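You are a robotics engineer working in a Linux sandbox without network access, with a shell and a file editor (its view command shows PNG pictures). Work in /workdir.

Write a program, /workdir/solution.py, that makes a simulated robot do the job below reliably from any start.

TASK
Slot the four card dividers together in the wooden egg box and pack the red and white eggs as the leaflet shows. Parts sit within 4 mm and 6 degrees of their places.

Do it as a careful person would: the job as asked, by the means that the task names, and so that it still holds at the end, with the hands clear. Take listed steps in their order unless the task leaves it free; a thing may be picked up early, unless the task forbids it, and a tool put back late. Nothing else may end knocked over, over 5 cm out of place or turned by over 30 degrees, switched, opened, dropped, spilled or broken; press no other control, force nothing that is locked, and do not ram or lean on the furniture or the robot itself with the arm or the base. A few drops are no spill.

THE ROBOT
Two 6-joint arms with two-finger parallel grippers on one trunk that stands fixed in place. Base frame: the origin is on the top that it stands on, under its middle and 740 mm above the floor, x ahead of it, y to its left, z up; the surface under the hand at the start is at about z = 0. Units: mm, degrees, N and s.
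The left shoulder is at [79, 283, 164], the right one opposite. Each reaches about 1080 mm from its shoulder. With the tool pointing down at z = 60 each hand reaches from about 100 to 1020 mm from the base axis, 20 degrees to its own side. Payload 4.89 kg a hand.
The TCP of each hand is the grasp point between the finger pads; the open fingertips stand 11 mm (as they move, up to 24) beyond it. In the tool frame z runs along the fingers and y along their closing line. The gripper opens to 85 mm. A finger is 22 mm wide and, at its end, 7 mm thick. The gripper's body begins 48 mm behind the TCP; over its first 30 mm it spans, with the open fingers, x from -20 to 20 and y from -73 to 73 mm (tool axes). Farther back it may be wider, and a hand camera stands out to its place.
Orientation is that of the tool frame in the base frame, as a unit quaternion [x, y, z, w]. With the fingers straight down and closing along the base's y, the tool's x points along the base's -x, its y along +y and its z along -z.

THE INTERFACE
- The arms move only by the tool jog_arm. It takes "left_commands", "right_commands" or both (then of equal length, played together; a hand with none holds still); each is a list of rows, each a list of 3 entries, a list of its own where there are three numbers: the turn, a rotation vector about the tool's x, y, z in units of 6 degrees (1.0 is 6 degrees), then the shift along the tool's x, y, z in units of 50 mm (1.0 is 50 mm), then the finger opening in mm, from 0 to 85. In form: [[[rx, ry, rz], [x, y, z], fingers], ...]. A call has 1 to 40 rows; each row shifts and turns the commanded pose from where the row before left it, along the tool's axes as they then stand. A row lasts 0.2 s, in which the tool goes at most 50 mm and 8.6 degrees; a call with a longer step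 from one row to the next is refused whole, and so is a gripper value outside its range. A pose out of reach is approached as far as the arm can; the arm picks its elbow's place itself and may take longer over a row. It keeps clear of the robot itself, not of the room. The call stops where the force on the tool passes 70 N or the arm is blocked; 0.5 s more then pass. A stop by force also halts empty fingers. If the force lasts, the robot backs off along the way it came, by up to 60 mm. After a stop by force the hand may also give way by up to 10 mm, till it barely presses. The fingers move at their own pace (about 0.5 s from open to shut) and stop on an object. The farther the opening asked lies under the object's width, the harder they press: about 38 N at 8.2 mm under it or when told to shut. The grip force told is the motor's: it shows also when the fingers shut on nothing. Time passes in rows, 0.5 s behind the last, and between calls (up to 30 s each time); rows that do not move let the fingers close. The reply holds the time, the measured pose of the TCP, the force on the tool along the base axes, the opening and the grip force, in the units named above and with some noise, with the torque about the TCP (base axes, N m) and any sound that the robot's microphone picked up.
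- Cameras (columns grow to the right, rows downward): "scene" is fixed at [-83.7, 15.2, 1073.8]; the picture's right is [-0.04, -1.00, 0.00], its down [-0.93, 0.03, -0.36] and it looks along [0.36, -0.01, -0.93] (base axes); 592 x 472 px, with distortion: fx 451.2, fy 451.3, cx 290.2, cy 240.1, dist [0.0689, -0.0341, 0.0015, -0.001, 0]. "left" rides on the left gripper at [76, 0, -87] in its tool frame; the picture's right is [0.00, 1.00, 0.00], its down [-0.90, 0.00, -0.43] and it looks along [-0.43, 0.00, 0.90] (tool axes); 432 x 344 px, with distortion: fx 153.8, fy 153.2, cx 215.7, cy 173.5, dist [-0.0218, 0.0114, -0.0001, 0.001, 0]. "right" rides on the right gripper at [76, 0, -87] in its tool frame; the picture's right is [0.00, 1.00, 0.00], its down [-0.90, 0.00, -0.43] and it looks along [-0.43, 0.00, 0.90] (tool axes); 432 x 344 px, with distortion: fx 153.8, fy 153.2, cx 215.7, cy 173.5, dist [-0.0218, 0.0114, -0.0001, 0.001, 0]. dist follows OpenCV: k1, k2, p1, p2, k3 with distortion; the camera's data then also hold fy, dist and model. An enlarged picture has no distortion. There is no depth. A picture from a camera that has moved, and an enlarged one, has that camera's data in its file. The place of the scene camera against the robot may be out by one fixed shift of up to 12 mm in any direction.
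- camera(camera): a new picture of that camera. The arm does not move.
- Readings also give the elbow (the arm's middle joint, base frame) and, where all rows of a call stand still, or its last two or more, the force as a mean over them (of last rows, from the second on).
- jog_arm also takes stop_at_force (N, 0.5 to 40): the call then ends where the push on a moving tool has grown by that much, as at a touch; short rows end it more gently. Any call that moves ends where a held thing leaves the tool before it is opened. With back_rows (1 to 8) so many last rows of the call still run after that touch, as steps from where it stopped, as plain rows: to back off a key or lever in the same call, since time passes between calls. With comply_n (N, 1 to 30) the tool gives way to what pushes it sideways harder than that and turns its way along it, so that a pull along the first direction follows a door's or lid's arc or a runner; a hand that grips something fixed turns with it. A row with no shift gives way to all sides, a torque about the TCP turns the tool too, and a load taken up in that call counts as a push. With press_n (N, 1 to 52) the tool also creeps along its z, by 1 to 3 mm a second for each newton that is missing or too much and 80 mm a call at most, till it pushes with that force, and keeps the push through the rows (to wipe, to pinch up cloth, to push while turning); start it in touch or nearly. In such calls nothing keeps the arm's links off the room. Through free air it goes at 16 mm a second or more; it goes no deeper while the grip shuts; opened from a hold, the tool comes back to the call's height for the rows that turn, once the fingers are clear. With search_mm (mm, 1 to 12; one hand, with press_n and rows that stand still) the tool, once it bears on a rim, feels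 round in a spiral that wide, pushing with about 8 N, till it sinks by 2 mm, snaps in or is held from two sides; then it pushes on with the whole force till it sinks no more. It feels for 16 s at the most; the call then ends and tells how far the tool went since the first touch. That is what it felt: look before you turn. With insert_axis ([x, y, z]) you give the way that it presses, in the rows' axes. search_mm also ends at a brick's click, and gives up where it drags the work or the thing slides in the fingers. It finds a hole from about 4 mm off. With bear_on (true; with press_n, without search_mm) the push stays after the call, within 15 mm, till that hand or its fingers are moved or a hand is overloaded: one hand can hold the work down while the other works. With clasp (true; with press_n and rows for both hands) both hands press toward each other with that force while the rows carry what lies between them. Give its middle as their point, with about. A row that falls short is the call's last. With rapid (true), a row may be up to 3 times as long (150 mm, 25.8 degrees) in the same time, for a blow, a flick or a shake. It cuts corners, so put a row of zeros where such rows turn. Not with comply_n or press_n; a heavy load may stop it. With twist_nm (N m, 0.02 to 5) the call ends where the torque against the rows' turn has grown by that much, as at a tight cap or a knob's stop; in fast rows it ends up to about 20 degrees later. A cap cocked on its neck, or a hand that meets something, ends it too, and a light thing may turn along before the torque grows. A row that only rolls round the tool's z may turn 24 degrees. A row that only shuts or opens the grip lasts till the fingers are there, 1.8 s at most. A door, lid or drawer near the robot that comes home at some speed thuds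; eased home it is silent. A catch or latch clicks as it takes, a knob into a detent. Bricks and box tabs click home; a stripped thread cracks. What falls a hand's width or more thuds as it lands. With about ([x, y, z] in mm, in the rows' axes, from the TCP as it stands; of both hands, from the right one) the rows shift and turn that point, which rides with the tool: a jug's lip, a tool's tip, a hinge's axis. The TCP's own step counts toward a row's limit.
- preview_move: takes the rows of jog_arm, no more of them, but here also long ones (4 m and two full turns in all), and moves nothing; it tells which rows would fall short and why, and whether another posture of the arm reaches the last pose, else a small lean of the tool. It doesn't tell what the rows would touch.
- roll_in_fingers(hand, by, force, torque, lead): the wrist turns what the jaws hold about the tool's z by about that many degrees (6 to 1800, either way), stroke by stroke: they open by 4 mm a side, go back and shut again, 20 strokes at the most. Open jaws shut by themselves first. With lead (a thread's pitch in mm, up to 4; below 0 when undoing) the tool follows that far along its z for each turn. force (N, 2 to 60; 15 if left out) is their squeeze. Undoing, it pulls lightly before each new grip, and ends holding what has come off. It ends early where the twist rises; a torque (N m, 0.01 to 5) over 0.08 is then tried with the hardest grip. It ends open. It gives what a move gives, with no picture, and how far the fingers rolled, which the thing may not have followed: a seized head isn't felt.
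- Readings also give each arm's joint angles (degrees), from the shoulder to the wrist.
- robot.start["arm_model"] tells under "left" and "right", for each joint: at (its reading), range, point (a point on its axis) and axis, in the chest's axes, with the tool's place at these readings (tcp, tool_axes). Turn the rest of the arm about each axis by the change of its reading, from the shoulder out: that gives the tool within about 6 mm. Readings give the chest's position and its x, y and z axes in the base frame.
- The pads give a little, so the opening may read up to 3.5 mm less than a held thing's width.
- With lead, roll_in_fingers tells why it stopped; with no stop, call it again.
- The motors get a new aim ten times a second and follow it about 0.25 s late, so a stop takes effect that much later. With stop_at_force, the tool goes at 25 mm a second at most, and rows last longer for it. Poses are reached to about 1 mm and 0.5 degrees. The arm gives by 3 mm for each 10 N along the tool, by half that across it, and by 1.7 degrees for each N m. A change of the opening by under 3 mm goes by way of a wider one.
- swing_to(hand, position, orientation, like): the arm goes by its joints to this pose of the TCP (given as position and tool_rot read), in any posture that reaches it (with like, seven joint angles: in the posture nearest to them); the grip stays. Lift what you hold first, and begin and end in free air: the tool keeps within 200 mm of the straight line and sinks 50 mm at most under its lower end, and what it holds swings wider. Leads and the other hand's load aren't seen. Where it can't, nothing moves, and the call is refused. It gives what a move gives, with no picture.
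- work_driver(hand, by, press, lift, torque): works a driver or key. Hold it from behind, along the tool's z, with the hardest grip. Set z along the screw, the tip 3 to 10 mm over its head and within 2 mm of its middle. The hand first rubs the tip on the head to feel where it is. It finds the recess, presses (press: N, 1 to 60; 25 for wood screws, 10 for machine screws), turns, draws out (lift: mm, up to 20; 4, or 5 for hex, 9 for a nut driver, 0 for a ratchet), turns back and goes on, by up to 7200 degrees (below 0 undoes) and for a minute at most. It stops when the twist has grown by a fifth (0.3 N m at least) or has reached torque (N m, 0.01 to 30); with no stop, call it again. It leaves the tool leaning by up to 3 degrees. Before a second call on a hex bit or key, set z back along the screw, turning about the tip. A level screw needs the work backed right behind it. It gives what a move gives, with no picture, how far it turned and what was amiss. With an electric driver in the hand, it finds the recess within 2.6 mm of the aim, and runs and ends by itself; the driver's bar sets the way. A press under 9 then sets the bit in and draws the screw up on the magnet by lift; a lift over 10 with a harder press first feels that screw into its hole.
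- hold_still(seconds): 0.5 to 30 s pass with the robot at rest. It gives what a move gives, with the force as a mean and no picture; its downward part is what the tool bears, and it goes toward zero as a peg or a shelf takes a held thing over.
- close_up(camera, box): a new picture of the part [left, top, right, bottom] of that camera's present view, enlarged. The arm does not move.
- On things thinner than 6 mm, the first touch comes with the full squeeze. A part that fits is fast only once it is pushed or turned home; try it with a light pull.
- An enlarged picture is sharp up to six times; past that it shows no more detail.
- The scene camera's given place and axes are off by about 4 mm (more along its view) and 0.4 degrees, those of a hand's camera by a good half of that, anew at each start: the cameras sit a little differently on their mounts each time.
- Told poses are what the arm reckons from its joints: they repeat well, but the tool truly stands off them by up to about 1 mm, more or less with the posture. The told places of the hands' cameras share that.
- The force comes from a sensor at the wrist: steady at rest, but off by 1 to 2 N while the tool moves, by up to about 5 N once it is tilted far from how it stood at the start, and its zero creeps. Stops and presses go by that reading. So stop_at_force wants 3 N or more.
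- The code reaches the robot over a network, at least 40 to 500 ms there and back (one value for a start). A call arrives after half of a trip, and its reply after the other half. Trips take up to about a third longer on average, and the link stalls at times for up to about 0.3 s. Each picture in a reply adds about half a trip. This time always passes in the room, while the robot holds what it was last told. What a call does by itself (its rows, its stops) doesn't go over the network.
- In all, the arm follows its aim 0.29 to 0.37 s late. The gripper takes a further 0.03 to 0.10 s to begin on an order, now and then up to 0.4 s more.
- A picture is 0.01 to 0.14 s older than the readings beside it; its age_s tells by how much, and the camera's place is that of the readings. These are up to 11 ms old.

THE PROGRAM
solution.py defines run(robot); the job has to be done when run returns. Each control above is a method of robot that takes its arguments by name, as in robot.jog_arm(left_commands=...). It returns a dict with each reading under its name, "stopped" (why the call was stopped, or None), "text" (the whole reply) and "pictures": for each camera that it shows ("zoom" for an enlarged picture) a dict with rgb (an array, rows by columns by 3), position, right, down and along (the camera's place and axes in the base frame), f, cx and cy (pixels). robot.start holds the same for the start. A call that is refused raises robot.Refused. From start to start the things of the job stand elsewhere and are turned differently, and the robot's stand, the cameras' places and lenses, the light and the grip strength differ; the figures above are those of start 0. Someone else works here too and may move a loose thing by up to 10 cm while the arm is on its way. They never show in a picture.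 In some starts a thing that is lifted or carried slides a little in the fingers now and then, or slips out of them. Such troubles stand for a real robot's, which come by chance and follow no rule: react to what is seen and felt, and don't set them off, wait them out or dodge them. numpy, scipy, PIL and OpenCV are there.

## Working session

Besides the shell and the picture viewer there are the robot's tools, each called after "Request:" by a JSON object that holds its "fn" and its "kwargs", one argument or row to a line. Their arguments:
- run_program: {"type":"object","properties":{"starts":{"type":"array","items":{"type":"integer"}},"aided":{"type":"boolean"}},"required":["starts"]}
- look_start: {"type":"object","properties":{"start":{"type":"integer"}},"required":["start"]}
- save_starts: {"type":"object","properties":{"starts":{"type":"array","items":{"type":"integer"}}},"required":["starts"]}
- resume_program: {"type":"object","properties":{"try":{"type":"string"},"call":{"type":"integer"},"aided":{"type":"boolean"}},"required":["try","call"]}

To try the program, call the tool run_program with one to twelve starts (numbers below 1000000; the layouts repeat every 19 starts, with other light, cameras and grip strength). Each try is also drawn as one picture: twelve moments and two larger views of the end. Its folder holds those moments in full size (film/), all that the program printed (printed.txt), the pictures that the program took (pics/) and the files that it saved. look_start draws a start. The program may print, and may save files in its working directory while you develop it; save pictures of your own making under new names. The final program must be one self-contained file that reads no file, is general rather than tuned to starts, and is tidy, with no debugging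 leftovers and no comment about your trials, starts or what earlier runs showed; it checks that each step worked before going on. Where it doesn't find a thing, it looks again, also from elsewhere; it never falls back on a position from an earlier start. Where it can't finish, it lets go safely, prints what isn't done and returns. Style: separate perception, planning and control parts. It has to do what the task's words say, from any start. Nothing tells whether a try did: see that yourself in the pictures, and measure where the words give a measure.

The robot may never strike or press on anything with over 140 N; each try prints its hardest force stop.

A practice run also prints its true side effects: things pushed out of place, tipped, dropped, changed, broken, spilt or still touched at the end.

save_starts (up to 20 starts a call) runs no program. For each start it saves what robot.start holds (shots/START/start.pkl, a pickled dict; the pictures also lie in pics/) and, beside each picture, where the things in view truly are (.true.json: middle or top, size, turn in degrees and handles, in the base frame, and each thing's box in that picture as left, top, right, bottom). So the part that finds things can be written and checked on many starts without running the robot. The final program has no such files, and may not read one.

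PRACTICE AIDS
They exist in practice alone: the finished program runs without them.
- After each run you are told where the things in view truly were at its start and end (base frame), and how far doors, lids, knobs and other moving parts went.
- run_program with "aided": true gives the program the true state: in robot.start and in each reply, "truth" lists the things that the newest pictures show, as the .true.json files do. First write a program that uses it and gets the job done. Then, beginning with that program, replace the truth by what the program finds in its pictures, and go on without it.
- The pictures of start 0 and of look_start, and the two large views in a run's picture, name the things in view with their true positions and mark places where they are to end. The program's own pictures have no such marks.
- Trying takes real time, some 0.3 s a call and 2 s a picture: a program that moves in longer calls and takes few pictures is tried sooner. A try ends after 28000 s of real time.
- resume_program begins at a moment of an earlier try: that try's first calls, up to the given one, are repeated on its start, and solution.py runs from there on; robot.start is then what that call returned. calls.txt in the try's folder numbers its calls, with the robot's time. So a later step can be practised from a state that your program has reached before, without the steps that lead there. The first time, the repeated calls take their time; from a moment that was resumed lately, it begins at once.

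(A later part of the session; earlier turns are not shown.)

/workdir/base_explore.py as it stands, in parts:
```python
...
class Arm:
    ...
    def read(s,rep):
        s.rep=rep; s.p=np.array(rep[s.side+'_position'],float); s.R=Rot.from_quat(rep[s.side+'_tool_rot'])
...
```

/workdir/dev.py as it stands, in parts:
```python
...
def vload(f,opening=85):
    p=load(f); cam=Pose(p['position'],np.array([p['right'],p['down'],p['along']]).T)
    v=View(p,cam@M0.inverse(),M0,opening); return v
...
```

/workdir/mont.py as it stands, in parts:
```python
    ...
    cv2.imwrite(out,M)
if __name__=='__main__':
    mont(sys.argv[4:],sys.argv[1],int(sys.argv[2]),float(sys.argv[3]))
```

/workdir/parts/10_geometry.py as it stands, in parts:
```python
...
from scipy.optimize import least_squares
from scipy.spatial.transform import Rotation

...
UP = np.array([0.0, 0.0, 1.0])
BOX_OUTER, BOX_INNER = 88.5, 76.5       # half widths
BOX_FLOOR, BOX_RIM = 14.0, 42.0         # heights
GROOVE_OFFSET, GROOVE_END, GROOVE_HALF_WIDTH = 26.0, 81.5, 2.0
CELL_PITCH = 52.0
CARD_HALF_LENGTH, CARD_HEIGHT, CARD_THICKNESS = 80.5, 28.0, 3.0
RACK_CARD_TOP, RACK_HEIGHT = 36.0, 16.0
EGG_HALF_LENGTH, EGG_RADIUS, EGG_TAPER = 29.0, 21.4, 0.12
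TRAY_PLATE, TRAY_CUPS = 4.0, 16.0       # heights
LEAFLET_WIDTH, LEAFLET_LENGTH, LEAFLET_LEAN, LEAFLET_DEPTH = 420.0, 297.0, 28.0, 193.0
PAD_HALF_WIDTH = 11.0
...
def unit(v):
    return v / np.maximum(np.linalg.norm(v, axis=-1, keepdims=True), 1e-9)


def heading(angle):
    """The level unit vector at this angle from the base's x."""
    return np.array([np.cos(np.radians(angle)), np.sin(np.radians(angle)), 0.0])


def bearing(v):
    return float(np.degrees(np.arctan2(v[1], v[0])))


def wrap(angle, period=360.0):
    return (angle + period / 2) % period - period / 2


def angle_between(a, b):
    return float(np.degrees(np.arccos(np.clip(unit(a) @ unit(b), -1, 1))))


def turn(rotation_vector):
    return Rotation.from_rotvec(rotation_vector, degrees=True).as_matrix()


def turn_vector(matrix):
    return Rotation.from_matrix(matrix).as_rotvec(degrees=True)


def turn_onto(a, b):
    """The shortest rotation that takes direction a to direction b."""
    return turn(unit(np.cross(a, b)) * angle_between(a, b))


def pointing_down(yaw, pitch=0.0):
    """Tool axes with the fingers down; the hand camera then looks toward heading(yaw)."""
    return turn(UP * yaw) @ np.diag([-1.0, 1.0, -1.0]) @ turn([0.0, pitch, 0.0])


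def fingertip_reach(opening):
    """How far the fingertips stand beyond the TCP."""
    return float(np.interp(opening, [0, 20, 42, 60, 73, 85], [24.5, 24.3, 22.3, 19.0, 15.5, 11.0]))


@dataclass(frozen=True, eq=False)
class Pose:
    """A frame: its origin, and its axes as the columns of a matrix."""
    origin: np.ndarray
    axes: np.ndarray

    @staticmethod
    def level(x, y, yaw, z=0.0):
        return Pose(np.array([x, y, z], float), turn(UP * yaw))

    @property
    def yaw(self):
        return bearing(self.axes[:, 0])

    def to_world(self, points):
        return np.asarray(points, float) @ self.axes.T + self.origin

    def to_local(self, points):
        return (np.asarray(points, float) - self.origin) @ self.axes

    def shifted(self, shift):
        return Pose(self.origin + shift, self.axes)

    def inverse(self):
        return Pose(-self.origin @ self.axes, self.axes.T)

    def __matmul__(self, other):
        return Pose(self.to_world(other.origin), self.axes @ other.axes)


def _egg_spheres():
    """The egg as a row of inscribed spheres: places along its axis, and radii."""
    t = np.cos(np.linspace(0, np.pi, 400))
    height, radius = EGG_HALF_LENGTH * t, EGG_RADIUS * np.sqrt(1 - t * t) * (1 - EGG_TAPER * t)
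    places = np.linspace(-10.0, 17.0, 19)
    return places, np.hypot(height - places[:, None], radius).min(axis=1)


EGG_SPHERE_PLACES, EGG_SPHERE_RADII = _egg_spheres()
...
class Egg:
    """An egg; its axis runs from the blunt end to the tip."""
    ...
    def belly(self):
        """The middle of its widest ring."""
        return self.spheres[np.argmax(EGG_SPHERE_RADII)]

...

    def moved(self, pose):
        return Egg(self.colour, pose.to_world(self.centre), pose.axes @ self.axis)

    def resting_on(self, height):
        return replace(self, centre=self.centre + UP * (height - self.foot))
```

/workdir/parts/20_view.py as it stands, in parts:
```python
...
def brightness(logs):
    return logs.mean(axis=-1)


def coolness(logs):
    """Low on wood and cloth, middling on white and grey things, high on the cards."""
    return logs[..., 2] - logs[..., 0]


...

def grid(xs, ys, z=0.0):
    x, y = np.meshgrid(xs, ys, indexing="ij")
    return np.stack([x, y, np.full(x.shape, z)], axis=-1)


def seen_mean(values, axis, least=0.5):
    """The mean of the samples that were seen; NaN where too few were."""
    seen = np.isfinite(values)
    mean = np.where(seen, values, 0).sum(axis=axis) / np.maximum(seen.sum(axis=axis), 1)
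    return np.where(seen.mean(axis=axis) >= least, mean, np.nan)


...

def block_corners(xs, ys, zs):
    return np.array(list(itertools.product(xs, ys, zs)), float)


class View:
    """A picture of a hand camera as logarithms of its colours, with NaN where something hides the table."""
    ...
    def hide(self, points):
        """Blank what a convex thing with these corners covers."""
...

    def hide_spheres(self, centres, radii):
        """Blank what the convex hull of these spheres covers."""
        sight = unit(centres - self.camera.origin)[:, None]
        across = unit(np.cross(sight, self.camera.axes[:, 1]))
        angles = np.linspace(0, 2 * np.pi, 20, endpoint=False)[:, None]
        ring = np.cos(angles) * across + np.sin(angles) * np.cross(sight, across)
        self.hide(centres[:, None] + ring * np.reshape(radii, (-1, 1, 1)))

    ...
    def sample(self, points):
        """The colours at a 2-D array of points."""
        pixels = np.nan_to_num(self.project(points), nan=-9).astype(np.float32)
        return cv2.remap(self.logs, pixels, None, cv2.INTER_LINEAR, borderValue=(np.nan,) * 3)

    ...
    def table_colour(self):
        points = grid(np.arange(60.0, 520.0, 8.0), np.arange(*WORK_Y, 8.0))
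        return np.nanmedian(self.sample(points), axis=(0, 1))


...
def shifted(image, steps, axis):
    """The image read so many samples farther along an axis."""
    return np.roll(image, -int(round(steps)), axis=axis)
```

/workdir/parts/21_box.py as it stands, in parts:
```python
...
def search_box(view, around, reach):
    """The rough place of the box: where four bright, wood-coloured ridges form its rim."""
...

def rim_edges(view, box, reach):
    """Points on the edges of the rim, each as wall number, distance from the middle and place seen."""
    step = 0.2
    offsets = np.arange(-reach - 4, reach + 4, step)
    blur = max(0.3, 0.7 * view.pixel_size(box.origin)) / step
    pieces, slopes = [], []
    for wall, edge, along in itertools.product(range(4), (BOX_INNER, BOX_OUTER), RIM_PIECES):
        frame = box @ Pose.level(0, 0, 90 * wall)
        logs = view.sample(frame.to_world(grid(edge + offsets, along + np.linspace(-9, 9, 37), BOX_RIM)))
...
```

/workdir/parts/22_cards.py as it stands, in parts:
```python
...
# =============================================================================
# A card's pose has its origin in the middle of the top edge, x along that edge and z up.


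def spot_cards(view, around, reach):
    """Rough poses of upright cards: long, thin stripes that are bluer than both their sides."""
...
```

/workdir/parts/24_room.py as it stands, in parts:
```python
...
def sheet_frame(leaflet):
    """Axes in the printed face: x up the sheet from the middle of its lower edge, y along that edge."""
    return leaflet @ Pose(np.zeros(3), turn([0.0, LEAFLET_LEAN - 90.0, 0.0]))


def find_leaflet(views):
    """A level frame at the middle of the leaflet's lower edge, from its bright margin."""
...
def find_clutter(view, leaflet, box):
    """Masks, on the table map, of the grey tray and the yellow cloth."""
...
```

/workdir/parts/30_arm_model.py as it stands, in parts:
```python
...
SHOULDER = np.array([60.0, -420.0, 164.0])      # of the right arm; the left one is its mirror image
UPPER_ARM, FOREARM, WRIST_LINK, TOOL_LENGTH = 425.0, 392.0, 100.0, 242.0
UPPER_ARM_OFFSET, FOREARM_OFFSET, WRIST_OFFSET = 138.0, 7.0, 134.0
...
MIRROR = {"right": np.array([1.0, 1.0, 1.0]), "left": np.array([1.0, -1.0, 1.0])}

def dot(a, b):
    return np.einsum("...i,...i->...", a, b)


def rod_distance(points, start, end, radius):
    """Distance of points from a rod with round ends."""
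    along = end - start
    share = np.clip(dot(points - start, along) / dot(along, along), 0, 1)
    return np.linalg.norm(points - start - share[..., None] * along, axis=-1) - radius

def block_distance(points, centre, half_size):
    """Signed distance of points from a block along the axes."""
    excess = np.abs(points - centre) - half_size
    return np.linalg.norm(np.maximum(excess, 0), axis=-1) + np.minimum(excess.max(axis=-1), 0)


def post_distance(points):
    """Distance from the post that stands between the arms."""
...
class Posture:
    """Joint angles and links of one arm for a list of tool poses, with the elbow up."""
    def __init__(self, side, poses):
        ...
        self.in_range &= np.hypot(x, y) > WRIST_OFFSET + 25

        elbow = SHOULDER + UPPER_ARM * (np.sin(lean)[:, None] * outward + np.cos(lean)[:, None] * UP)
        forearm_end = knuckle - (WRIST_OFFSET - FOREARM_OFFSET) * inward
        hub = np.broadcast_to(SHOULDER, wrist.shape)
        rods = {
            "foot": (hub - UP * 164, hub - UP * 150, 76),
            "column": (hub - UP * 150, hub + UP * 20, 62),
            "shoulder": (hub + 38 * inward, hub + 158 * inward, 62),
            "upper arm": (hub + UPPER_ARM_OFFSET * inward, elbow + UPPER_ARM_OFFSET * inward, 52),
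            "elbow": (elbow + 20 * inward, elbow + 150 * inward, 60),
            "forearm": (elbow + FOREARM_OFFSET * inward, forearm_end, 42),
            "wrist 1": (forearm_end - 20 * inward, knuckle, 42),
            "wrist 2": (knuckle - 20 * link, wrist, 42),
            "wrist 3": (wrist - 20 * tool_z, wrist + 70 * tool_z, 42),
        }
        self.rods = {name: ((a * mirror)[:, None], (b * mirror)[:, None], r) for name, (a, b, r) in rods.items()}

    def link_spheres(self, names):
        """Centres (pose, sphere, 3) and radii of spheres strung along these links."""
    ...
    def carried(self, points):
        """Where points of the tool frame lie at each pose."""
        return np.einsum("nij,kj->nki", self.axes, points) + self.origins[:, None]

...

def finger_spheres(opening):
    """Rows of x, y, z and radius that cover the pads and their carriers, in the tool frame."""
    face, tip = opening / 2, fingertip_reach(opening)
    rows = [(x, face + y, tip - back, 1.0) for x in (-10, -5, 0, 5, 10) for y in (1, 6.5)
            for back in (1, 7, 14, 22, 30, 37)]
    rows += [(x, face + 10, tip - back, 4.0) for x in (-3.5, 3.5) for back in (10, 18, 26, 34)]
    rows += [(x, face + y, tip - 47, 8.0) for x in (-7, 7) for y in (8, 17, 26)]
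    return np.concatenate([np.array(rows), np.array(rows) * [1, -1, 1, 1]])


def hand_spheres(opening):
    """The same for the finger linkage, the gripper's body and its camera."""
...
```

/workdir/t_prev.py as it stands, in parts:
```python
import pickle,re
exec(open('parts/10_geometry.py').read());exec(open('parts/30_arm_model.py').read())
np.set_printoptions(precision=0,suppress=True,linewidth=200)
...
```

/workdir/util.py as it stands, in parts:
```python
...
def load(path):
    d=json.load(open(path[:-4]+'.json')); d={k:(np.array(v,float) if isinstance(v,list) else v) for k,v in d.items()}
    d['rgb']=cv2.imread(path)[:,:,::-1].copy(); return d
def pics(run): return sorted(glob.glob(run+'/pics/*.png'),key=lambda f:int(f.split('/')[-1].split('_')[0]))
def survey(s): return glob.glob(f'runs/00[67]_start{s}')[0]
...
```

```bash
cd /workdir && python3 - <<'E'
import re
p='parts/30_arm_model.py'; s=open(p).read()
s=s.replace('''def dot(a, b):
    return np.einsum("...i,...i->...", a, b)


''','')
s=s.replace('''def finger_spheres(opening):''','''def tool_pose(side, joints):
    """The tool's pose at these joint angles."""
    swing, lean, bend, nod, wag, roll = np.radians(joints)
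    outward = heading(joints[0])
    inward = np.cross(UP, outward)
    link = np.cos(nod - lean - bend) * outward + np.sin(nod - lean - bend) * UP
    tool_z = np.cos(wag) * inward + np.sin(wag) * np.cross(inward, link)
    tool_x = np.sin(roll) * np.cross(link, tool_z) - np.cos(roll) * link
    origin = (SHOULDER + (UPPER_ARM * np.sin(lean) + FOREARM * np.sin(lean + bend)) * outward
              + (UPPER_ARM * np.cos(lean) + FOREARM * np.cos(lean + bend)) * UP
              + WRIST_OFFSET * inward + WRIST_LINK * link + TOOL_LENGTH * tool_z)
    origin, tool_x, tool_z = np.array([origin, tool_x, tool_z]) * MIRROR[side]
    return Pose(origin, np.column_stack([tool_x, np.cross(tool_z, tool_x), tool_z]))


def finger_spheres(opening):''').replace("swing, lean, bend, nod, wag, roll = np.radians(joints)","lean, bend, nod, wag, roll = np.radians(joints[1:])")
open(p,'w').write(s)

p='parts/10_geometry.py'; s=open(p).read()
s=s.replace('''def heading(angle):''','''def dot(a, b):
    return np.einsum("...i,...i->...", a, b)


def span(a, b):
    return float(np.linalg.norm(np.subtract(a, b)))


def heading(angle):''')
s=s.replace('''    def inverse(self):''','''    def backed(self, distance):
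        """Drawn back along its own z."""
        return self.shifted(-distance * self.axes[:, 2])

    def turn_to(self, other):
        return turn_vector(self.axes.T @ other.axes)

    def toward(self, other, share):
        return Pose(self.origin + share * (other.origin - self.origin), self.axes @ turn(share * self.turn_to(other)))

    def inverse(self):''')
s=s.replace('''    @property
    def spheres(self):
        return self.centre + EGG_SPHERE_PLACES[:, None] * self.axis
''','''    @property
    def spheres(self):
        """Rows of x, y, z and radius."""
        return np.column_stack([self.centre + EGG_SPHERE_PLACES[:, None] * self.axis, EGG_SPHERE_RADII])
''').replace("return self.spheres[np.argmax(EGG_SPHERE_RADII)]","return self.spheres[np.argmax(EGG_SPHERE_RADII), :3]")
s=s.replace('''    def moved(self, pose):
        return Egg(''','''    def width(self, direction):
        places = EGG_SPHERE_PLACES * (self.axis @ direction)
        return float((places + EGG_SPHERE_RADII).max() - (places - EGG_SPHERE_RADII).min())

    def moved(self, pose):
        return Egg(''')
s+='''@dataclass(frozen=True, eq=False)
class Card:
    """A divider; its pose lies in the middle of the top edge, with x along that edge and z up."""
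    pose: Pose
    slots_up: bool

    @property
    def corners(self):
        return self.pose.to_world(block_corners([-CARD_HALF_LENGTH, CARD_HALF_LENGTH], [-2, 2], [-CARD_HEIGHT, 0]))

    @property
    def spheres(self):
        points = block_corners(np.linspace(-75, 75, 16), [0], [-6, 6 - CARD_HEIGHT])
        return np.column_stack([self.pose.to_world(points), np.full(len(points), 6.0)])

    def moved(self, pose):
        return replace(self, pose=pose @ self.pose)


# In the box's frame: the places of the two lower and the two upper cards, and the egg cells.
GROOVES = [Pose.level(0, 0, yaw, BOX_RIM) @ Pose.level(0, side * GROOVE_OFFSET, 0)
           for yaw in (0, 90) for side in (1, -1)]
CELLS = list(itertools.product((-1, 0, 1), repeat=2))
HALF_TURN = Pose.level(0, 0, 180)


def cell_centre(box, cell):
    """Where the middle of an egg lies that stands in this cell."""
    return box.to_world([CELL_PITCH * cell[0], CELL_PITCH * cell[1], BOX_FLOOR + EGG_HALF_LENGTH])


def rim_corners(box, margin):
    sides = [-BOX_OUTER - margin, BOX_OUTER + margin]
    return box.to_world(block_corners(sides, sides, [BOX_RIM]))


'''
s=s.replace('''@dataclass(frozen=True, eq=False)
class Pose:''','''def grid(xs, ys, z=0.0):
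    x, y = np.meshgrid(xs, ys, indexing="ij")
    return np.stack([x, y, np.full(x.shape, z)], axis=-1)


def block_corners(xs, ys, zs):
    return np.array(list(itertools.product(xs, ys, zs)), float)


@dataclass(frozen=True, eq=False)
class Pose:''')
open(p,'w').write(s)

p='parts/20_view.py'; s=open(p).read()
s=s.replace('''def grid(xs, ys, z=0.0):
    x, y = np.meshgrid(xs, ys, indexing="ij")
    return np.stack([x, y, np.full(x.shape, z)], axis=-1)


''','').replace('''def block_corners(xs, ys, zs):
    return np.array(list(itertools.product(xs, ys, zs)), float)


''','')
s=s.replace('''    def hide_spheres(self, centres, radii):
        """Blank what the convex hull of these spheres covers."""
        sight = unit(centres - self.camera.origin)[:, None]''','''    def hide_spheres(self, spheres, margin=0.0):
        """Blank what the convex hull of these spheres covers."""
        centres, radii = spheres[:, :3], spheres[:, 3] + margin
        sight = unit(centres - self.camera.origin)[:, None]''')
open(p,'w').write(s)

p='parts/22_cards.py'; s=open(p).read()
s=s.replace("# A card's pose has its origin in the middle of the top edge, x along that edge and z up.\n","")
open(p,'w').write(s)

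p='parts/21_box.py'; s=open(p).read()
s=s.replace('''def rim_edges(view''','''def along_grain(view, box):
    """The box's frame with x along the grain of its empty floor."""
    steps = np.arange(-48.0, 48.1, 3.0)
    floor = coolness(view.sample(box.to_world(grid(steps, steps, BOX_FLOOR))))
    stripes = [np.nansum(np.abs(np.diff(seen_mean(floor, axis)[::4]))) for axis in (0, 1)]
    return box if stripes[0] > stripes[1] else box @ Pose.level(0, 0, -90)


def rim_edges(view''')
open(p,'w').write(s)
E
cat > parts/31_scene.py <<'E'
# =============================================================================
# Planning: what stands where, and how much room a hand has
# =============================================================================

SIDE_LIMIT = 590.0          # the arms stay to the right of this y
UNSEEN_HEIGHT = 300.0       # before the first look, anything may stand this high
RACK_HALF_SIZE, CLOTH_HEIGHT = (95.0, 24.0), 66.0


def prism_distance(sideways, upward):
    """Signed distance from an upright prism, given the distances from its side and its top."""
    return np.hypot(np.maximum(sideways, 0), np.maximum(upward, 0)) + np.minimum(np.maximum(sideways, upward), 0)


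class Patch:
    """A region of the table."""

    def __init__(self, mask=np.zeros(MAP_POINTS.shape[:2], bool)):
        self.mask = mask
        self.distances = np.full(mask.shape, 1000.0)
        if mask.any():
            self.distances = (ndimage.distance_transform_edt(~mask) - ndimage.distance_transform_edt(mask)) * MAP_STEP

    def distance(self, points):
        cells = np.round((points[..., :2] - MAP_POINTS[0, 0, :2]) / MAP_STEP).astype(int)
        cells = np.clip(cells, 0, np.array(self.mask.shape) - 1)
        return self.distances[cells[..., 0], cells[..., 1]]


@dataclass
class Scene:
    leaflet: Pose = None
    plan: dict = None                               # cell -> colour
    box: Pose = None
    tray: Patch = field(default_factory=Patch)
    cloth: Patch = field(default_factory=Patch)
    rack: list = field(default_factory=list)        # the poses that cards have in it
    cards: list = field(default_factory=list)       # those not yet in the box
    filled: list = field(default_factory=list)      # the grooves that hold a card
    eggs: list = field(default_factory=list)        # loose and packed

    def without(self, thing):
        return replace(self, eggs=[egg for egg in self.eggs if egg is not thing],
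                       cards=[card for card in self.cards if card.pose is not getattr(thing, "pose", None)])

    def in_box(self, point):
        return bool(np.abs(self.box.to_local(point)[:2]).max() < BOX_OUTER)

    def move_box(self, box):
        """Take the box's new place, along with what lies in it."""
        if self.box is not None:
            box = Pose(box.origin, turn(UP * (self.box.yaw + wrap(box.yaw - self.box.yaw, 90))))
            self.eggs = [egg.moved(box @ self.box.inverse()) if self.in_box(egg.centre) else egg for egg in self.eggs]
        self.box = box

    def support(self, point):
        """The height of what an egg rests on here."""
        if self.in_box(point):
            return self.box.origin[2] + BOX_FLOOR
        if any((np.abs(slot.to_local(point)[:2]) < RACK_HALF_SIZE).all() for slot in self.rack):
            return RACK_HEIGHT
        return TRAY_PLATE if self.tray.distance(point) < 0 else 0.0

    def cell_of(self, egg):
        """The cell in which this egg sits as the leaflet shows, or None."""
        for cell in CELLS:
            offset = egg.centre - cell_centre(self.box, cell)
            if self.plan[cell] == egg.colour and egg.tilt < 5 and np.hypot(*offset[:2]) < 3 and abs(offset[2]) < 5:
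                return cell
        return None

    def loose_eggs(self):
        return [egg for egg in self.eggs if self.cell_of(egg) is None]

    def open_cells(self):
        packed = [self.cell_of(egg) for egg in self.eggs]
        return [cell for cell in CELLS if cell not in packed]

    def distance(self, points):
        """How far these points lie from anything but the robot."""
        if self.leaflet is None:
            return points[..., 2] - UNSEEN_HEIGHT
        sheet = sheet_frame(self.leaflet).to_local(points)
        beyond = np.stack([sheet[..., 2], np.abs(sheet[..., 1]) - LEAFLET_WIDTH / 2,
                           points[..., 2] - LEAFLET_LENGTH * np.cos(np.radians(LEAFLET_LEAN))])
        back_wall = self.leaflet.origin[0] + LEAFLET_DEPTH + 20 - points[..., 0]
        distance = np.minimum.reduce([points[..., 2], beyond.max(axis=0) - 5, back_wall, SIDE_LIMIT - points[..., 1]])
        low = points[..., 2] < 150
        distance[low] = np.minimum(distance[low], self._distance_from_things(points[low]))
        return distance

    def _distance_from_things(self, points):
        heights = points[:, 2]
        cloth = self.cloth.distance(points)
        parts = [prism_distance(self.tray.distance(points) + 8, heights - TRAY_CUPS),
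                 prism_distance(cloth, heights - np.clip(25 - cloth, 25, CLOTH_HEIGHT))]
        cards = [card.pose for card in self.cards]
        if self.box is not None:
            out = np.abs(self.box.to_local(points)[:, :2]).max(axis=1)
            parts.append(prism_distance(out - BOX_OUTER, heights - BOX_FLOOR))
            parts.append(prism_distance(np.maximum(out - BOX_OUTER, BOX_INNER - out), heights - BOX_RIM))
            cards += [self.box @ groove for groove in self.filled]
        half_card = np.array([CARD_HALF_LENGTH, CARD_THICKNESS / 2, CARD_HEIGHT / 2])
        parts += [block_distance(card.to_local(points), -UP * half_card[2], half_card) for card in cards]
        parts += [block_distance(slot.to_local(points), -UP * RACK_CARD_TOP, [*RACK_HALF_SIZE, RACK_HEIGHT])
                  for slot in self.rack]
        for egg in self.eggs:
            spheres = egg.spheres[::3]
            parts.append((cdist(points, spheres[:, :3]) - spheres[:, 3]).min(axis=1))
        return np.minimum.reduce(parts)


@dataclass(frozen=True, eq=False)
class Hand:
    """An arm as planning sees it; its load is an egg or a card in the tool's frame."""
    side: str
    pose: Pose
    opening: float
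    load: object = None

    @property
    def posture(self):
        return Posture(self.side, [self.pose])

    def _spheres(self, body_margin):
        parts = [finger_spheres(self.opening), hand_spheres(self.opening) + [0, 0, 0, body_margin]]
        return np.concatenate(parts + ([] if self.load is None else [self.load.spheres]))

    def room(self, poses, scene):
        """At each pose, the least gap to the things around; body and links must keep farther off than the fingers."""
        posture, spheres = Posture(self.side, poses), self._spheres(4.0)
        links, radii = posture.link_spheres(["elbow", "forearm", "wrist 1", "wrist 2", "wrist 3"])
        points = np.concatenate([posture.carried(spheres[:, :3]), links], axis=1)
        return (scene.distance(points) - np.append(spheres[:, 3], radii + 15)).min(axis=1)

    def slack(self, poses, other=None):
        """At each pose, how much nearer the arm may come to the robot itself; below zero where it can't stand."""
        posture, spheres = Posture(self.side, poses), self._spheres(0.0)
        spheres = spheres[(spheres[:, 3] > 1) | (spheres[:, 2] > fingertip_reach(self.opening) - 2)]
        hand = posture.carried(spheres[:, :3]), spheres[:, 3]
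        wrist = posture.link_spheres(["wrist 1", "wrist 2", "wrist 3"])
        links = posture.link_spheres(["shoulder", "upper arm", "elbow", "forearm"])
        trunk = ["foot", "column", "shoulder", "upper arm"]
        gaps = [posture.distance(hand[0], trunk + ["forearm"]) - hand[1] - 27,
                posture.distance(wrist[0], trunk) - wrist[1] - 27]
        gaps += [post_distance(points) - radii - margin for (points, radii), margin in ((hand, 10), (wrist, 20), (links, 20))]
        if other is not None:
            second, frame = other.posture, other.pose
            for points, radii in (hand, wrist, links):
                gripper = block_distance(frame.to_local(points), [20, 0, -65], [80, 75, 105])
                gaps.append(np.minimum(second.distance(points), gripper) - radii - 27)
        return np.where(posture.in_range, np.concatenate(gaps, axis=1).min(axis=1), -1000.0)

    def travel_cost(self, poses):
        """The largest joint turn that each pose takes from here."""
        return np.abs(Posture(self.side, poses).joints - self.posture.joints).max(axis=1)


E
cat > parts/32_routes.py <<'E'
# =============================================================================
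# Planning: routes and viewpoints
# =============================================================================

TRAVEL_ROOM = 12.0          # kept from all things on the way
TRAVEL_HEIGHT = 76.0        # fingers and load cross the table above any loose egg
SURVEY_HEIGHT = 440.0


def parking_places(side):
    """Poses in which an idle hand may wait; the outer ones swing its shoulder off the table."""
    if side == "left":
        return [Pose(np.array(place), pointing_down(0)) for place in ([450.0, 340, 430], [400.0, 335, 560])]
    places = ([450.0, -470, 430], [330.0, -720, 380], [150.0, -790, 380], [420.0, -330, 560])
    return [Pose(np.array(place), pointing_down(bearing(place - SHOULDER))) for place in places]


def straight(start, goal):
    count = int(max(span(start.origin, goal.origin) / 12, np.linalg.norm(start.turn_to(goal)) / 5)) + 1
    return [start.toward(goal, (k + 1) / count) for k in range(count)]


def by_joints(side, start, goal):
    ends = Posture(side, [start, goal]).joints
    count = int((np.abs(ends[1] - ends[0]) / [1.5, 1.5, 2, 3, 3, 5]).max()) + 1
    return [tool_pose(side, joints) for joints in np.linspace(*ends, count + 1)[1:]]


def routes(hand, goal, other, scene):
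    """Clear paths to the goal, the simplest first: up, across and down."""
    least_slack = min(0.0, hand.slack([hand.pose], other)[0] - 2)
    outermost = np.concatenate([finger_spheres(hand.opening)] + ([] if hand.load is None else [hand.load.spheres]))

    def reachable(path):
        smooth = (np.abs(np.diff(Posture(hand.side, path).joints, axis=0)) < 20).all()
        return smooth and hand.slack(path, other).min() >= least_slack

    def open_way(path):
        lowest = (Posture(hand.side, path).carried(outermost[:, :3])[..., 2] - outermost[:, 3]).min()
        return lowest > TRAVEL_HEIGHT and reachable(path) and hand.room(path, scene).min() > TRAVEL_ROOM

    def climbs(pose):
        """Straight ways up from a pose to where there is room to travel."""
        least_room = min(hand.room([pose], scene)[0], 2.0) - 2.0
        found = []
        for lift in (0, 20, 45, 70, 95, 150, 230, 330):
            path = [pose] + straight(pose, pose.shifted(UP * lift))
            if lift and (path[-1].origin[2] > 500 or not reachable(path) or hand.room(path, scene).min() < least_room):
                break
            if open_way(path[-1:]):
                found.append(path)
        return found

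    pairs = sorted(itertools.product(climbs(hand.pose), climbs(goal)), key=lambda pair: len(pair[0]) + len(pair[1]))
    for up, down in pairs:
        for across in (straight(up[-1], down[-1]), by_joints(hand.side, up[-1], down[-1])):
            if open_way(up[-1:] + across):
                yield up + across + down[::-1]

    chance = np.random.default_rng(0)
    for _ in range(150 if pairs else 0):
        up, down = pairs[chance.integers(len(pairs))]
        middle = Posture(hand.side, [up[-1], down[-1]]).joints.mean(axis=0)
        via = tool_pose(hand.side, middle + chance.normal(0, [20, 20, 25, 25, 15, 40]))
        if open_way([via]):
            across = by_joints(hand.side, up[-1], via) + by_joints(hand.side, via, down[-1])
            if open_way(across):
                yield up + across + down[::-1]


def viewpoints(hand, target, height, scene):
    """Poses with the tool this high from which its camera sees the target from above, the nearest first."""
    offsets = (0.0, -0.2 * height, 0.3 * height, 0.6 * height)
    poses = [Pose(np.append(target[:2], height) + (offset + 30) * heading(yaw), pointing_down(yaw))
             for offset in offsets for yaw in range(-180, 180, 15)]
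    usable = (hand.slack(poses) > 5) & (hand.room(poses, scene) > TRAVEL_ROOM)
    costs = hand.travel_cost(poses) + 400 * np.repeat(np.abs(offsets), 24) / height
    return [poses[k] for k in np.argsort(costs) if usable[k]]


def calibration_poses(hand, scene):
    """Poses over the box that differ in their turn about the tool and in their height."""
    poses = [Pose(np.append(scene.box.origin[:2], 115.0), pointing_down(yaw)) for yaw in range(-180, 180, 10)]
    high = [pose.shifted(UP * 150) for pose in poses]
    usable = np.flatnonzero((hand.slack(poses) > 0) & (hand.slack(high) > 0) & (hand.room(poses, scene) > TRAVEL_ROOM))
    if not len(usable):
        return []
    rolls = Posture(hand.side, poses).joints[usable, 5]
    first, middle, last = (usable[np.abs(rolls - roll).argmin()] for roll in (-70, 20, 110))
    return [high[first], poses[first], poses[middle], poses[last], high[last]]


E
cat > parts/33_grasps.py <<'E'
# =============================================================================
# Planning: grasps and places to put things down
# =============================================================================

HOVER = 55.0                # a hand takes its last look this far before a grasp
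CARD_OPENING, CARD_GRIP_DEPTH = 20.0, 14.0
CELL_OPENING = 50.0         # fits between the packed eggs
CELL_GRIP_HEIGHT = 29.5     # of the fingertips over the blunt end: they stay just above the dividers
MOST_LEAN = 68.0


@dataclass(frozen=True, eq=False)
class Transfer:
    """Which hand takes a thing, how, and where the thing is to end."""
    side: str
    thing: object
    grasp: Pose
    opening: float
    goal: object
    cost: float


def grasp_costs(hand, poses, scene, least_room=1.5):
    """What speaks against closing or opening the fingers at each pose; infinite where the hand doesn't fit."""
    costs = np.zeros(len(poses))
    for back in (0.0, HOVER, HOVER / 3):
        alive = np.flatnonzero(np.isfinite(costs))
        if len(alive):
            backed = [poses[k].backed(back) for k in alive]
            room, slack = hand.room(backed, scene), hand.slack(backed)
            tightness = 6 * np.maximum(8 - room, 0) + 2 * np.maximum(10 - slack, 0)
            costs[alive] = np.where((room > least_room) & (slack > 0), np.maximum(costs[alive], tightness), np.inf)
    return costs


def idle_place(hand, poses, other):
    """A place at which the other hand is out of the way of all these poses, or None."""
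    return next((place for place in parking_places(other.side)
                 if hand.slack(poses, replace(other, pose=place)).min() > 0), None)


def workable(hand, pose, other):
    return idle_place(hand, [pose, pose.backed(HOVER), pose.shifted(UP * 95)], other) is not None


def cheapest_pose(hand, poses, costs, other):
    """The workable pose that costs least, and its cost; None and infinity if there is none."""
    for k in np.argsort(costs)[:12]:
        if np.isfinite(costs[k]) and workable(hand, poses[k], other):
            return poses[k], costs[k]
    return None, np.inf


def lean_of(pose):
    return angle_between(pose.axes[:, 2], -UP)


def card_release(hand, groove, other, scene):
    """The tool's pose when the card that it holds sits in the groove, and its cost."""
    seat = scene.box @ groove
    poses = [place @ hand.load.pose.inverse() for place in (seat, seat @ HALF_TURN)]
    empty = replace(hand, opening=CARD_OPENING, load=None)
    return cheapest_pose(hand, poses, grasp_costs(empty, poses, scene) + 0.1 * hand.travel_cost(poses), other)


def card_transfer(hand, card, groove, other, scene):
    """The most upright way for this hand to take a card by the middle of its top edge, or None."""
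    hand = replace(hand, opening=CARD_OPENING, load=None)
    for lean in (0, 10, 20, 30, 40):
        options = []
        for yaw, pitch in itertools.product((0, 180), {lean, -lean}):
            tips = Pose(-UP * (CARD_GRIP_DEPTH - PAD_HALF_WIDTH * np.sin(np.radians(lean))), pointing_down(yaw, pitch))
            grasp = card.pose @ tips.backed(fingertip_reach(0))
            _, cost = cheapest_pose(hand, [grasp], grasp_costs(hand, [grasp], scene.without(card)), other)
            if np.isfinite(cost):
                cost += card_release(replace(hand, pose=grasp, load=card.moved(grasp.inverse())), groove, other, scene)[1]
            if np.isfinite(cost):
                options.append(Transfer(hand.side, card, grasp, CARD_OPENING, groove, cost + 2 * lean))
        if options:
            return min(options, key=lambda option: option.cost)
    return None


def egg_release(hand, goal, other, scene):
    """The tool's pose when the egg that it holds lies as the goal does, and its cost."""
    axes = turn_onto(hand.pose.axes @ hand.load.axis, UP) @ hand.pose.axes
    in_cell = scene.in_box(goal.centre)
    if in_cell:
        turns = scene.box.yaw + 45 - bearing(axes[:, 1]) + np.arange(0, 360, 90)
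    elif goal.tilt < 1:
        turns = np.arange(0, 360, 15)
    else:
        axes, turns = hand.pose.axes, [bearing(goal.axis) - bearing(hand.pose.axes @ hand.load.axis)]
    poses = [Pose(goal.centre, turn(UP * angle) @ axes) @ Pose(-hand.load.centre, np.eye(3)) for angle in turns]
    empty = replace(hand, opening=release_opening(hand.load, in_cell), load=None)
    costs = grasp_costs(empty, [pose.shifted(UP * 7 * in_cell) for pose in poses], scene, 0.5)
    return cheapest_pose(hand, poses, costs + 0.1 * hand.travel_cost(poses), other)


def release_opening(held, in_cell):
    return CELL_OPENING if in_cell else min(held.width([0, 1, 0]) + 20, 85.0)


def free_spots(scene, near):
    """Bare places on the table, the roomiest and nearest first."""
    points = grid(np.arange(110.0, 600.0, 15.0), np.arange(-620.0, 480.0, 15.0), 3.0).reshape(-1, 3)
    room = scene.distance_from_things(points)
    beside = np.abs(scene.leaflet.to_local(points) - [LEAFLET_DEPTH, 0, 0])[:, :2] - [LEAFLET_DEPTH, LEAFLET_WIDTH / 2]
    room = np.minimum.reduce([room, beside.max(axis=1), post_distance(points) - 30])
    reach = np.linalg.norm(np.abs(points[:, :2]) - np.abs(SHOULDER[:2]), axis=1)
    scores = np.where((room > 45) & (reach > 300), np.minimum(room, 85) - 0.04 * cdist(points, [near])[:, 0], -np.inf)
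    spots = []
    while np.isfinite(scores.max()) and len(spots) < 12:
        spots.append(points[scores.argmax()] * [1, 1, 0])
        scores[cdist(points, spots[-1:])[:, 0] < 60] = -np.inf
    return spots


def _egg_frame(egg, point):
    """A frame with z along the egg's axis and y level."""
    return Pose(point, turn(UP * bearing(egg.axis)) @ turn([0, egg.tilt, 0]))


def _best_grasp(hand, egg, poses, extra, other, scene):
    """The best of these grasps, with the opening that suits it and its cost; or None."""
    poses = [pose for pose in poses if lean_of(pose) < MOST_LEAN]
    if not poses:
        return None
    base = extra + 0.03 * hand.travel_cost(poses)
    base += np.array([0.02 * lean_of(pose) ** 2 + 100 * abs(pose.axes[2, 1]) for pose in poses])
    width = max(egg.width(pose.axes[:, 1]) for pose in poses)
    options = []
    for play, penalty in ((18.0, 0.0), (8.0, 20.0)):
        opened = replace(hand, opening=width + play, load=None)
        pose, cost = cheapest_pose(opened, poses, base + penalty + grasp_costs(opened, poses, scene), other)
        if pose is not None:
            options.append(Transfer(hand.side, egg, pose, opened.opening, None, cost))
    return min(options, key=lambda option: option.cost, default=None)


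def _first_with_goal(hand, grasps, goals, other, scene):
    """The cheapest grasp from which one of the goals can be reached, or None."""
    for option in sorted(filter(None, grasps), key=lambda option: option.cost)[:8]:
        loaded = replace(hand, pose=option.grasp, load=option.thing.moved(option.grasp.inverse()))
        for goal in goals:
            pose, cost = egg_release(loaded, goal, other, scene)
            if pose is not None:
                return replace(option, goal=goal, cost=option.cost + cost)
    return None


def packing_transfer(hand, egg, cell, other, scene):
    """Take the egg along its axis, high enough up to set it into a cell; or None."""
    scene, grasps = scene.without(egg), []
    for pitch in (0, 8, -8, 16, -16):
        height = CELL_GRIP_HEIGHT - EGG_HALF_LENGTH + PAD_HALF_WIDTH * abs(np.sin(np.radians(pitch)))
        tips = [_egg_frame(egg, egg.centre) @ Pose(UP * height, pointing_down(yaw, pitch)) for yaw in range(0, 360, 10)]
        poses = [tip.backed(fingertip_reach(2 * EGG_RADIUS)) for tip in tips]
        grasps.append(_best_grasp(hand, egg, poses, 4.0 * abs(pitch), other, scene))
        if grasps[0] is not None and grasps[0].cost < 32:
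            break
    return _first_with_goal(hand, grasps, [Egg(egg.colour, cell_centre(scene.box, cell), UP)], other, scene)


def standing_transfer(hand, egg, other, scene):
    """Take the egg across its belly, at any slant to its axis, and stand it on a bare spot; or None."""
    goals = [Egg(egg.colour, spot, UP).resting_on(0.0) for spot in free_spots(scene.without(egg), egg.centre)]
    goals = [goal for goal in goals if egg.tilt > 5 or span(goal.centre, egg.centre) > 50]
    scene, grasps = scene.without(egg), []
    for pitch in range(-64, 65, 8):
        for depth in (8.0, 2.0, -4.0):
            tips = [_egg_frame(egg, egg.belly) @ Pose(np.zeros(3), pointing_down(yaw, pitch)) for yaw in range(0, 360, 15)]
            poses = [tip.backed(fingertip_reach(2 * EGG_RADIUS) - depth) for tip in tips if abs(tip.axes[2, 1]) < 0.55]
            grasps.append(_best_grasp(hand, egg, poses, 0.02 * pitch ** 2 + (8 - depth) ** 2, other, scene))
            if grasps[-1] is not None:
                break
    return _first_with_goal(hand, grasps, goals, other, scene)


def shifting_transfer(hand, egg, other, scene):
    """Take a lying egg any way round and lay it where it can be stood up; or None."""
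    scene, grasps = scene.without(egg), []
    for yaw, depth in itertools.product(range(0, 180, 15), (8.0, 1.0, -5.0)):
        width = egg.width(heading(yaw + 90))
        poses = [Pose((egg.centre + egg.belly) / 2, pointing_down(yaw + half, pitch)).backed(fingertip_reach(width) - depth)
                 for half in (0, 180) for pitch in (0, 20, -20, 40, -40)]
        grasps.append(_best_grasp(hand, egg, poses, 3 * (width - 2 * EGG_RADIUS) + (8 - depth) ** 2, other, scene))
    if not any(grasps):
        return None
    for spot, angle in itertools.product(free_spots(scene, egg.centre)[:4], (0, 45, -45, 90, -90, 135, -135, 180)):
        goal = Egg(egg.colour, spot, turn(UP * angle) @ egg.axis).resting_on(0.0)
        option = _first_with_goal(hand, grasps, [goal], other, scene)
        if option and (standing_transfer(hand, goal, other, scene) or standing_transfer(other, goal, hand, scene)):
            return option
    return None


def next_card_transfer(hands, scene):
    """The next card to go into the box: first those with their slots up. None if no hand can take one."""
    grooves = [groove for groove in GROOVES[:2] if groove not in scene.filled]
    cards = [card for card in scene.cards if card.slots_up == bool(grooves)]
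    grooves = grooves or [groove for groove in GROOVES[2:] if groove not in scene.filled]
    for hand, other in (hands, hands[::-1]):
        options = [card_transfer(hand, card, grooves[0], other, scene) for card in cards]
        if any(options):
            return min(filter(None, options), key=lambda option: option.cost)
    return None


def next_egg_transfer(hands, scene):
    """The next move of an egg: red before white, and straight into a cell where that can be done."""
    open_cells, loose = scene.open_cells(), scene.loose_eggs()
    colour = "red" if any(scene.plan[cell] == "red" for cell in open_cells) else "white"
    astray = [egg for egg in loose if scene.in_box(egg.centre)]
    due = astray or [egg for egg in loose if egg.colour == colour]
    neighbours = [egg for egg in loose if egg not in due and any(span(egg.centre, e.centre) < 110 for e in due)]

    def into_cell(hand, egg, other, scene):
        cells = [cell for cell in open_cells if scene.plan[cell] == egg.colour == colour
                 and all(e is egg or span(e.centre[:2], cell_centre(scene.box, cell)[:2]) > 48 for e in astray)]
        cell = max(cells, key=lambda cell: span(cell_centre(scene.box, cell), egg.centre), default=None)
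        return cell and packing_transfer(hand, egg, cell, other, scene)

    for way, eggs in ((into_cell, due), (standing_transfer, due), (shifting_transfer, due),
                      (standing_transfer, neighbours), (shifting_transfer, neighbours)):
        for hand, other in (hands, hands[::-1]):
            options = [way(hand, egg, other, scene) for egg in eggs]
            if any(options):
                return min(filter(None, options), key=lambda option: option.cost)
    return None


E
sed -i 's/_distance_from_things/distance_from_things/g' parts/31_scene.py
sed -i 's/^from scipy.spatial.transform import Rotation/from scipy.spatial.distance import cdist\nfrom scipy.spatial.transform import Rotation/' parts/10_geometry.py
cat > t4.py <<'E'
from dev import *
import sys,pickle
for side in ('left','right'):
    p=Pose(np.array([300.,50,200]),pointing_down(40,20)@turn([10,0,0])); q=tool_pose(side,Posture(side,[p]).joints[0]); assert span(p.origin,q.origin)<1e-6 and np.abs(p.axes-q.axes).max()<1e-6
def make(s):
    P=pics(survey(s)); l,r=vload(P[3]),vload(P[5])
    sc=Scene(); sc.leaflet=find_leaflet([l,r]); sc.box=along_grain(vload(P[4]),search_box(l,(320,20),200))
    t,c=find_clutter(r,sc.leaflet,sc.box); sc.tray,sc.cloth=Patch(t),Patch(c)
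    sc.plan={c:'red' if (c[0]+c[1])%2==0 else 'white' for c in CELLS}
    return sc,l,r
if __name__=='__main__':
  for s in range(19):
    sc,l,r=make(s)
    l.hide(sheet_frame(sc.leaflet).to_world(block_corners([-5,300],[-215,215],[0])))
    cs=spot_cards(l,(320,250),260); tc=l.table_colour()
    out=[]
    for c in cs:
        lg=np.nanmean(l.sample(c.to_world(grid(np.linspace(-70,70,29),[0.],-6)))-tc,axis=(0,1))
        out.append(f'{c.origin[0]:.0f},{c.origin[1]:.0f},{c.yaw:.0f} c{coolness(lg):.2f} b{brightness(lg):.2f}')
    print(s,round(sc.box.yaw),' | '.join(out))
E
python3 t4.py
```

```text
0 -99 348,325,86 c0.43 b-0.40 | 223,338,86 c0.42 b-0.21 | 265,333,86 c0.40 b-0.22 | 306,321,84 c0.37 b-0.31
1 -91 231,297,104 c0.46 b-0.19 | 311,317,104 c0.44 b-0.25 | 189,291,104 c0.45 b-0.22 | 271,309,104 c0.40 b-0.23 | 241,-83,0 c0.36 b0.24
2 -113 357,309,86 c0.41 b-0.46 | 234,325,86 c0.42 b-0.29 | 274,320,86 c0.39 b-0.22 | 315,312,84 c0.39 b-0.36
3 -3 278,212,94 c0.40 b-0.09 | 360,216,92 c0.36 b-0.30 | 236,211,94 c0.37 b-0.11 | 319,217,94 c0.35 b-0.22
4 -111 354,338,88 c0.50 b-0.29 | 269,335,90 c0.46 b-0.19 | 227,341,90 c0.45 b-0.21 | 311,341,90 c0.37 b-0.42
5 -3 364,122,86 c0.45 b-0.16 | 322,127,86 c0.40 b-0.14 | 280,127,86 c0.40 b-0.05 | 238,130,86 c0.36 b-0.11
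6 -7 313,275,90 c0.48 b-0.16 | 231,275,90 c0.45 b-0.17 | 189,275,90 c0.46 b-0.25 | 273,275,90 c0.34 b-0.20 | 221,-87,176 c0.31 b0.23 | 351,-92,4 c0.21 b0.17
7 -87 359,340,94 c0.40 b-0.55 | 277,334,94 c0.42 b-0.25 | 235,333,94 c0.38 b-0.23 | 318,337,96 c0.38 b-0.44
8 -5 352,328,88 c0.44 b-0.36 | 226,332,88 c0.44 b-0.18 | 268,331,88 c0.44 b-0.14 | 310,327,88 c0.37 b-0.31
9 -91 366,316,96 c0.47 b-0.45 | 326,314,96 c0.44 b-0.34 | 285,310,96 c0.42 b-0.27 | 243,307,96 c0.40 b-0.22
10 -121 178,227,94 c0.47 b-0.25 | 220,226,94 c0.44 b-0.15 | 304,236,94 c0.41 b-0.19 | 262,229,94 c0.35 b-0.12
11 -87 368,325,82 c0.43 b-0.44 | 284,335,82 c0.44 b-0.27 | 243,343,82 c0.42 b-0.29 | 327,333,82 c0.38 b-0.41
12 -91 322,336,104 c0.46 b-0.44 | 364,342,104 c0.49 b-0.47 | 284,324,104 c0.43 b-0.32 | 242,318,104 c0.38 b-0.27
13 -89 272,337,92 c0.41 b-0.16 | 314,333,92 c0.42 b-0.33 | 356,340,92 c0.42 b-0.53 | 230,338,92 c0.38 b-0.13
14 -87 358,230,92 c0.39 b-0.38 | 318,233,92 c0.40 b-0.14 | 276,229,92 c0.39 b-0.12 | 234,228,92 c0.37 b-0.20
15 -9 359,226,86 c0.38 b-0.28 | 276,230,86 c0.39 b-0.14 | 236,233,86 c0.37 b-0.22 | 317,225,86 c0.37 b-0.23
16 -89 225,269,90 c0.47 b-0.13 | 183,271,90 c0.49 b-0.18 | 271,-89,0 c0.35 b0.27 | 309,269,90 c0.41 b-0.17 | 267,271,90 c0.37 b-0.15
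17 -1 282,234,92 c0.43 b-0.19 | 364,233,92 c0.41 b-0.28 | 240,232,92 c0.39 b-0.23 | 324,231,92 c0.36 b-0.27
18 -89 279,223,90 c0.50 b-0.08 | 363,221,90 c0.42 b-0.24 | 321,221,90 c0.39 b-0.21 | 237,221,90 c0.35 b-0.22
```

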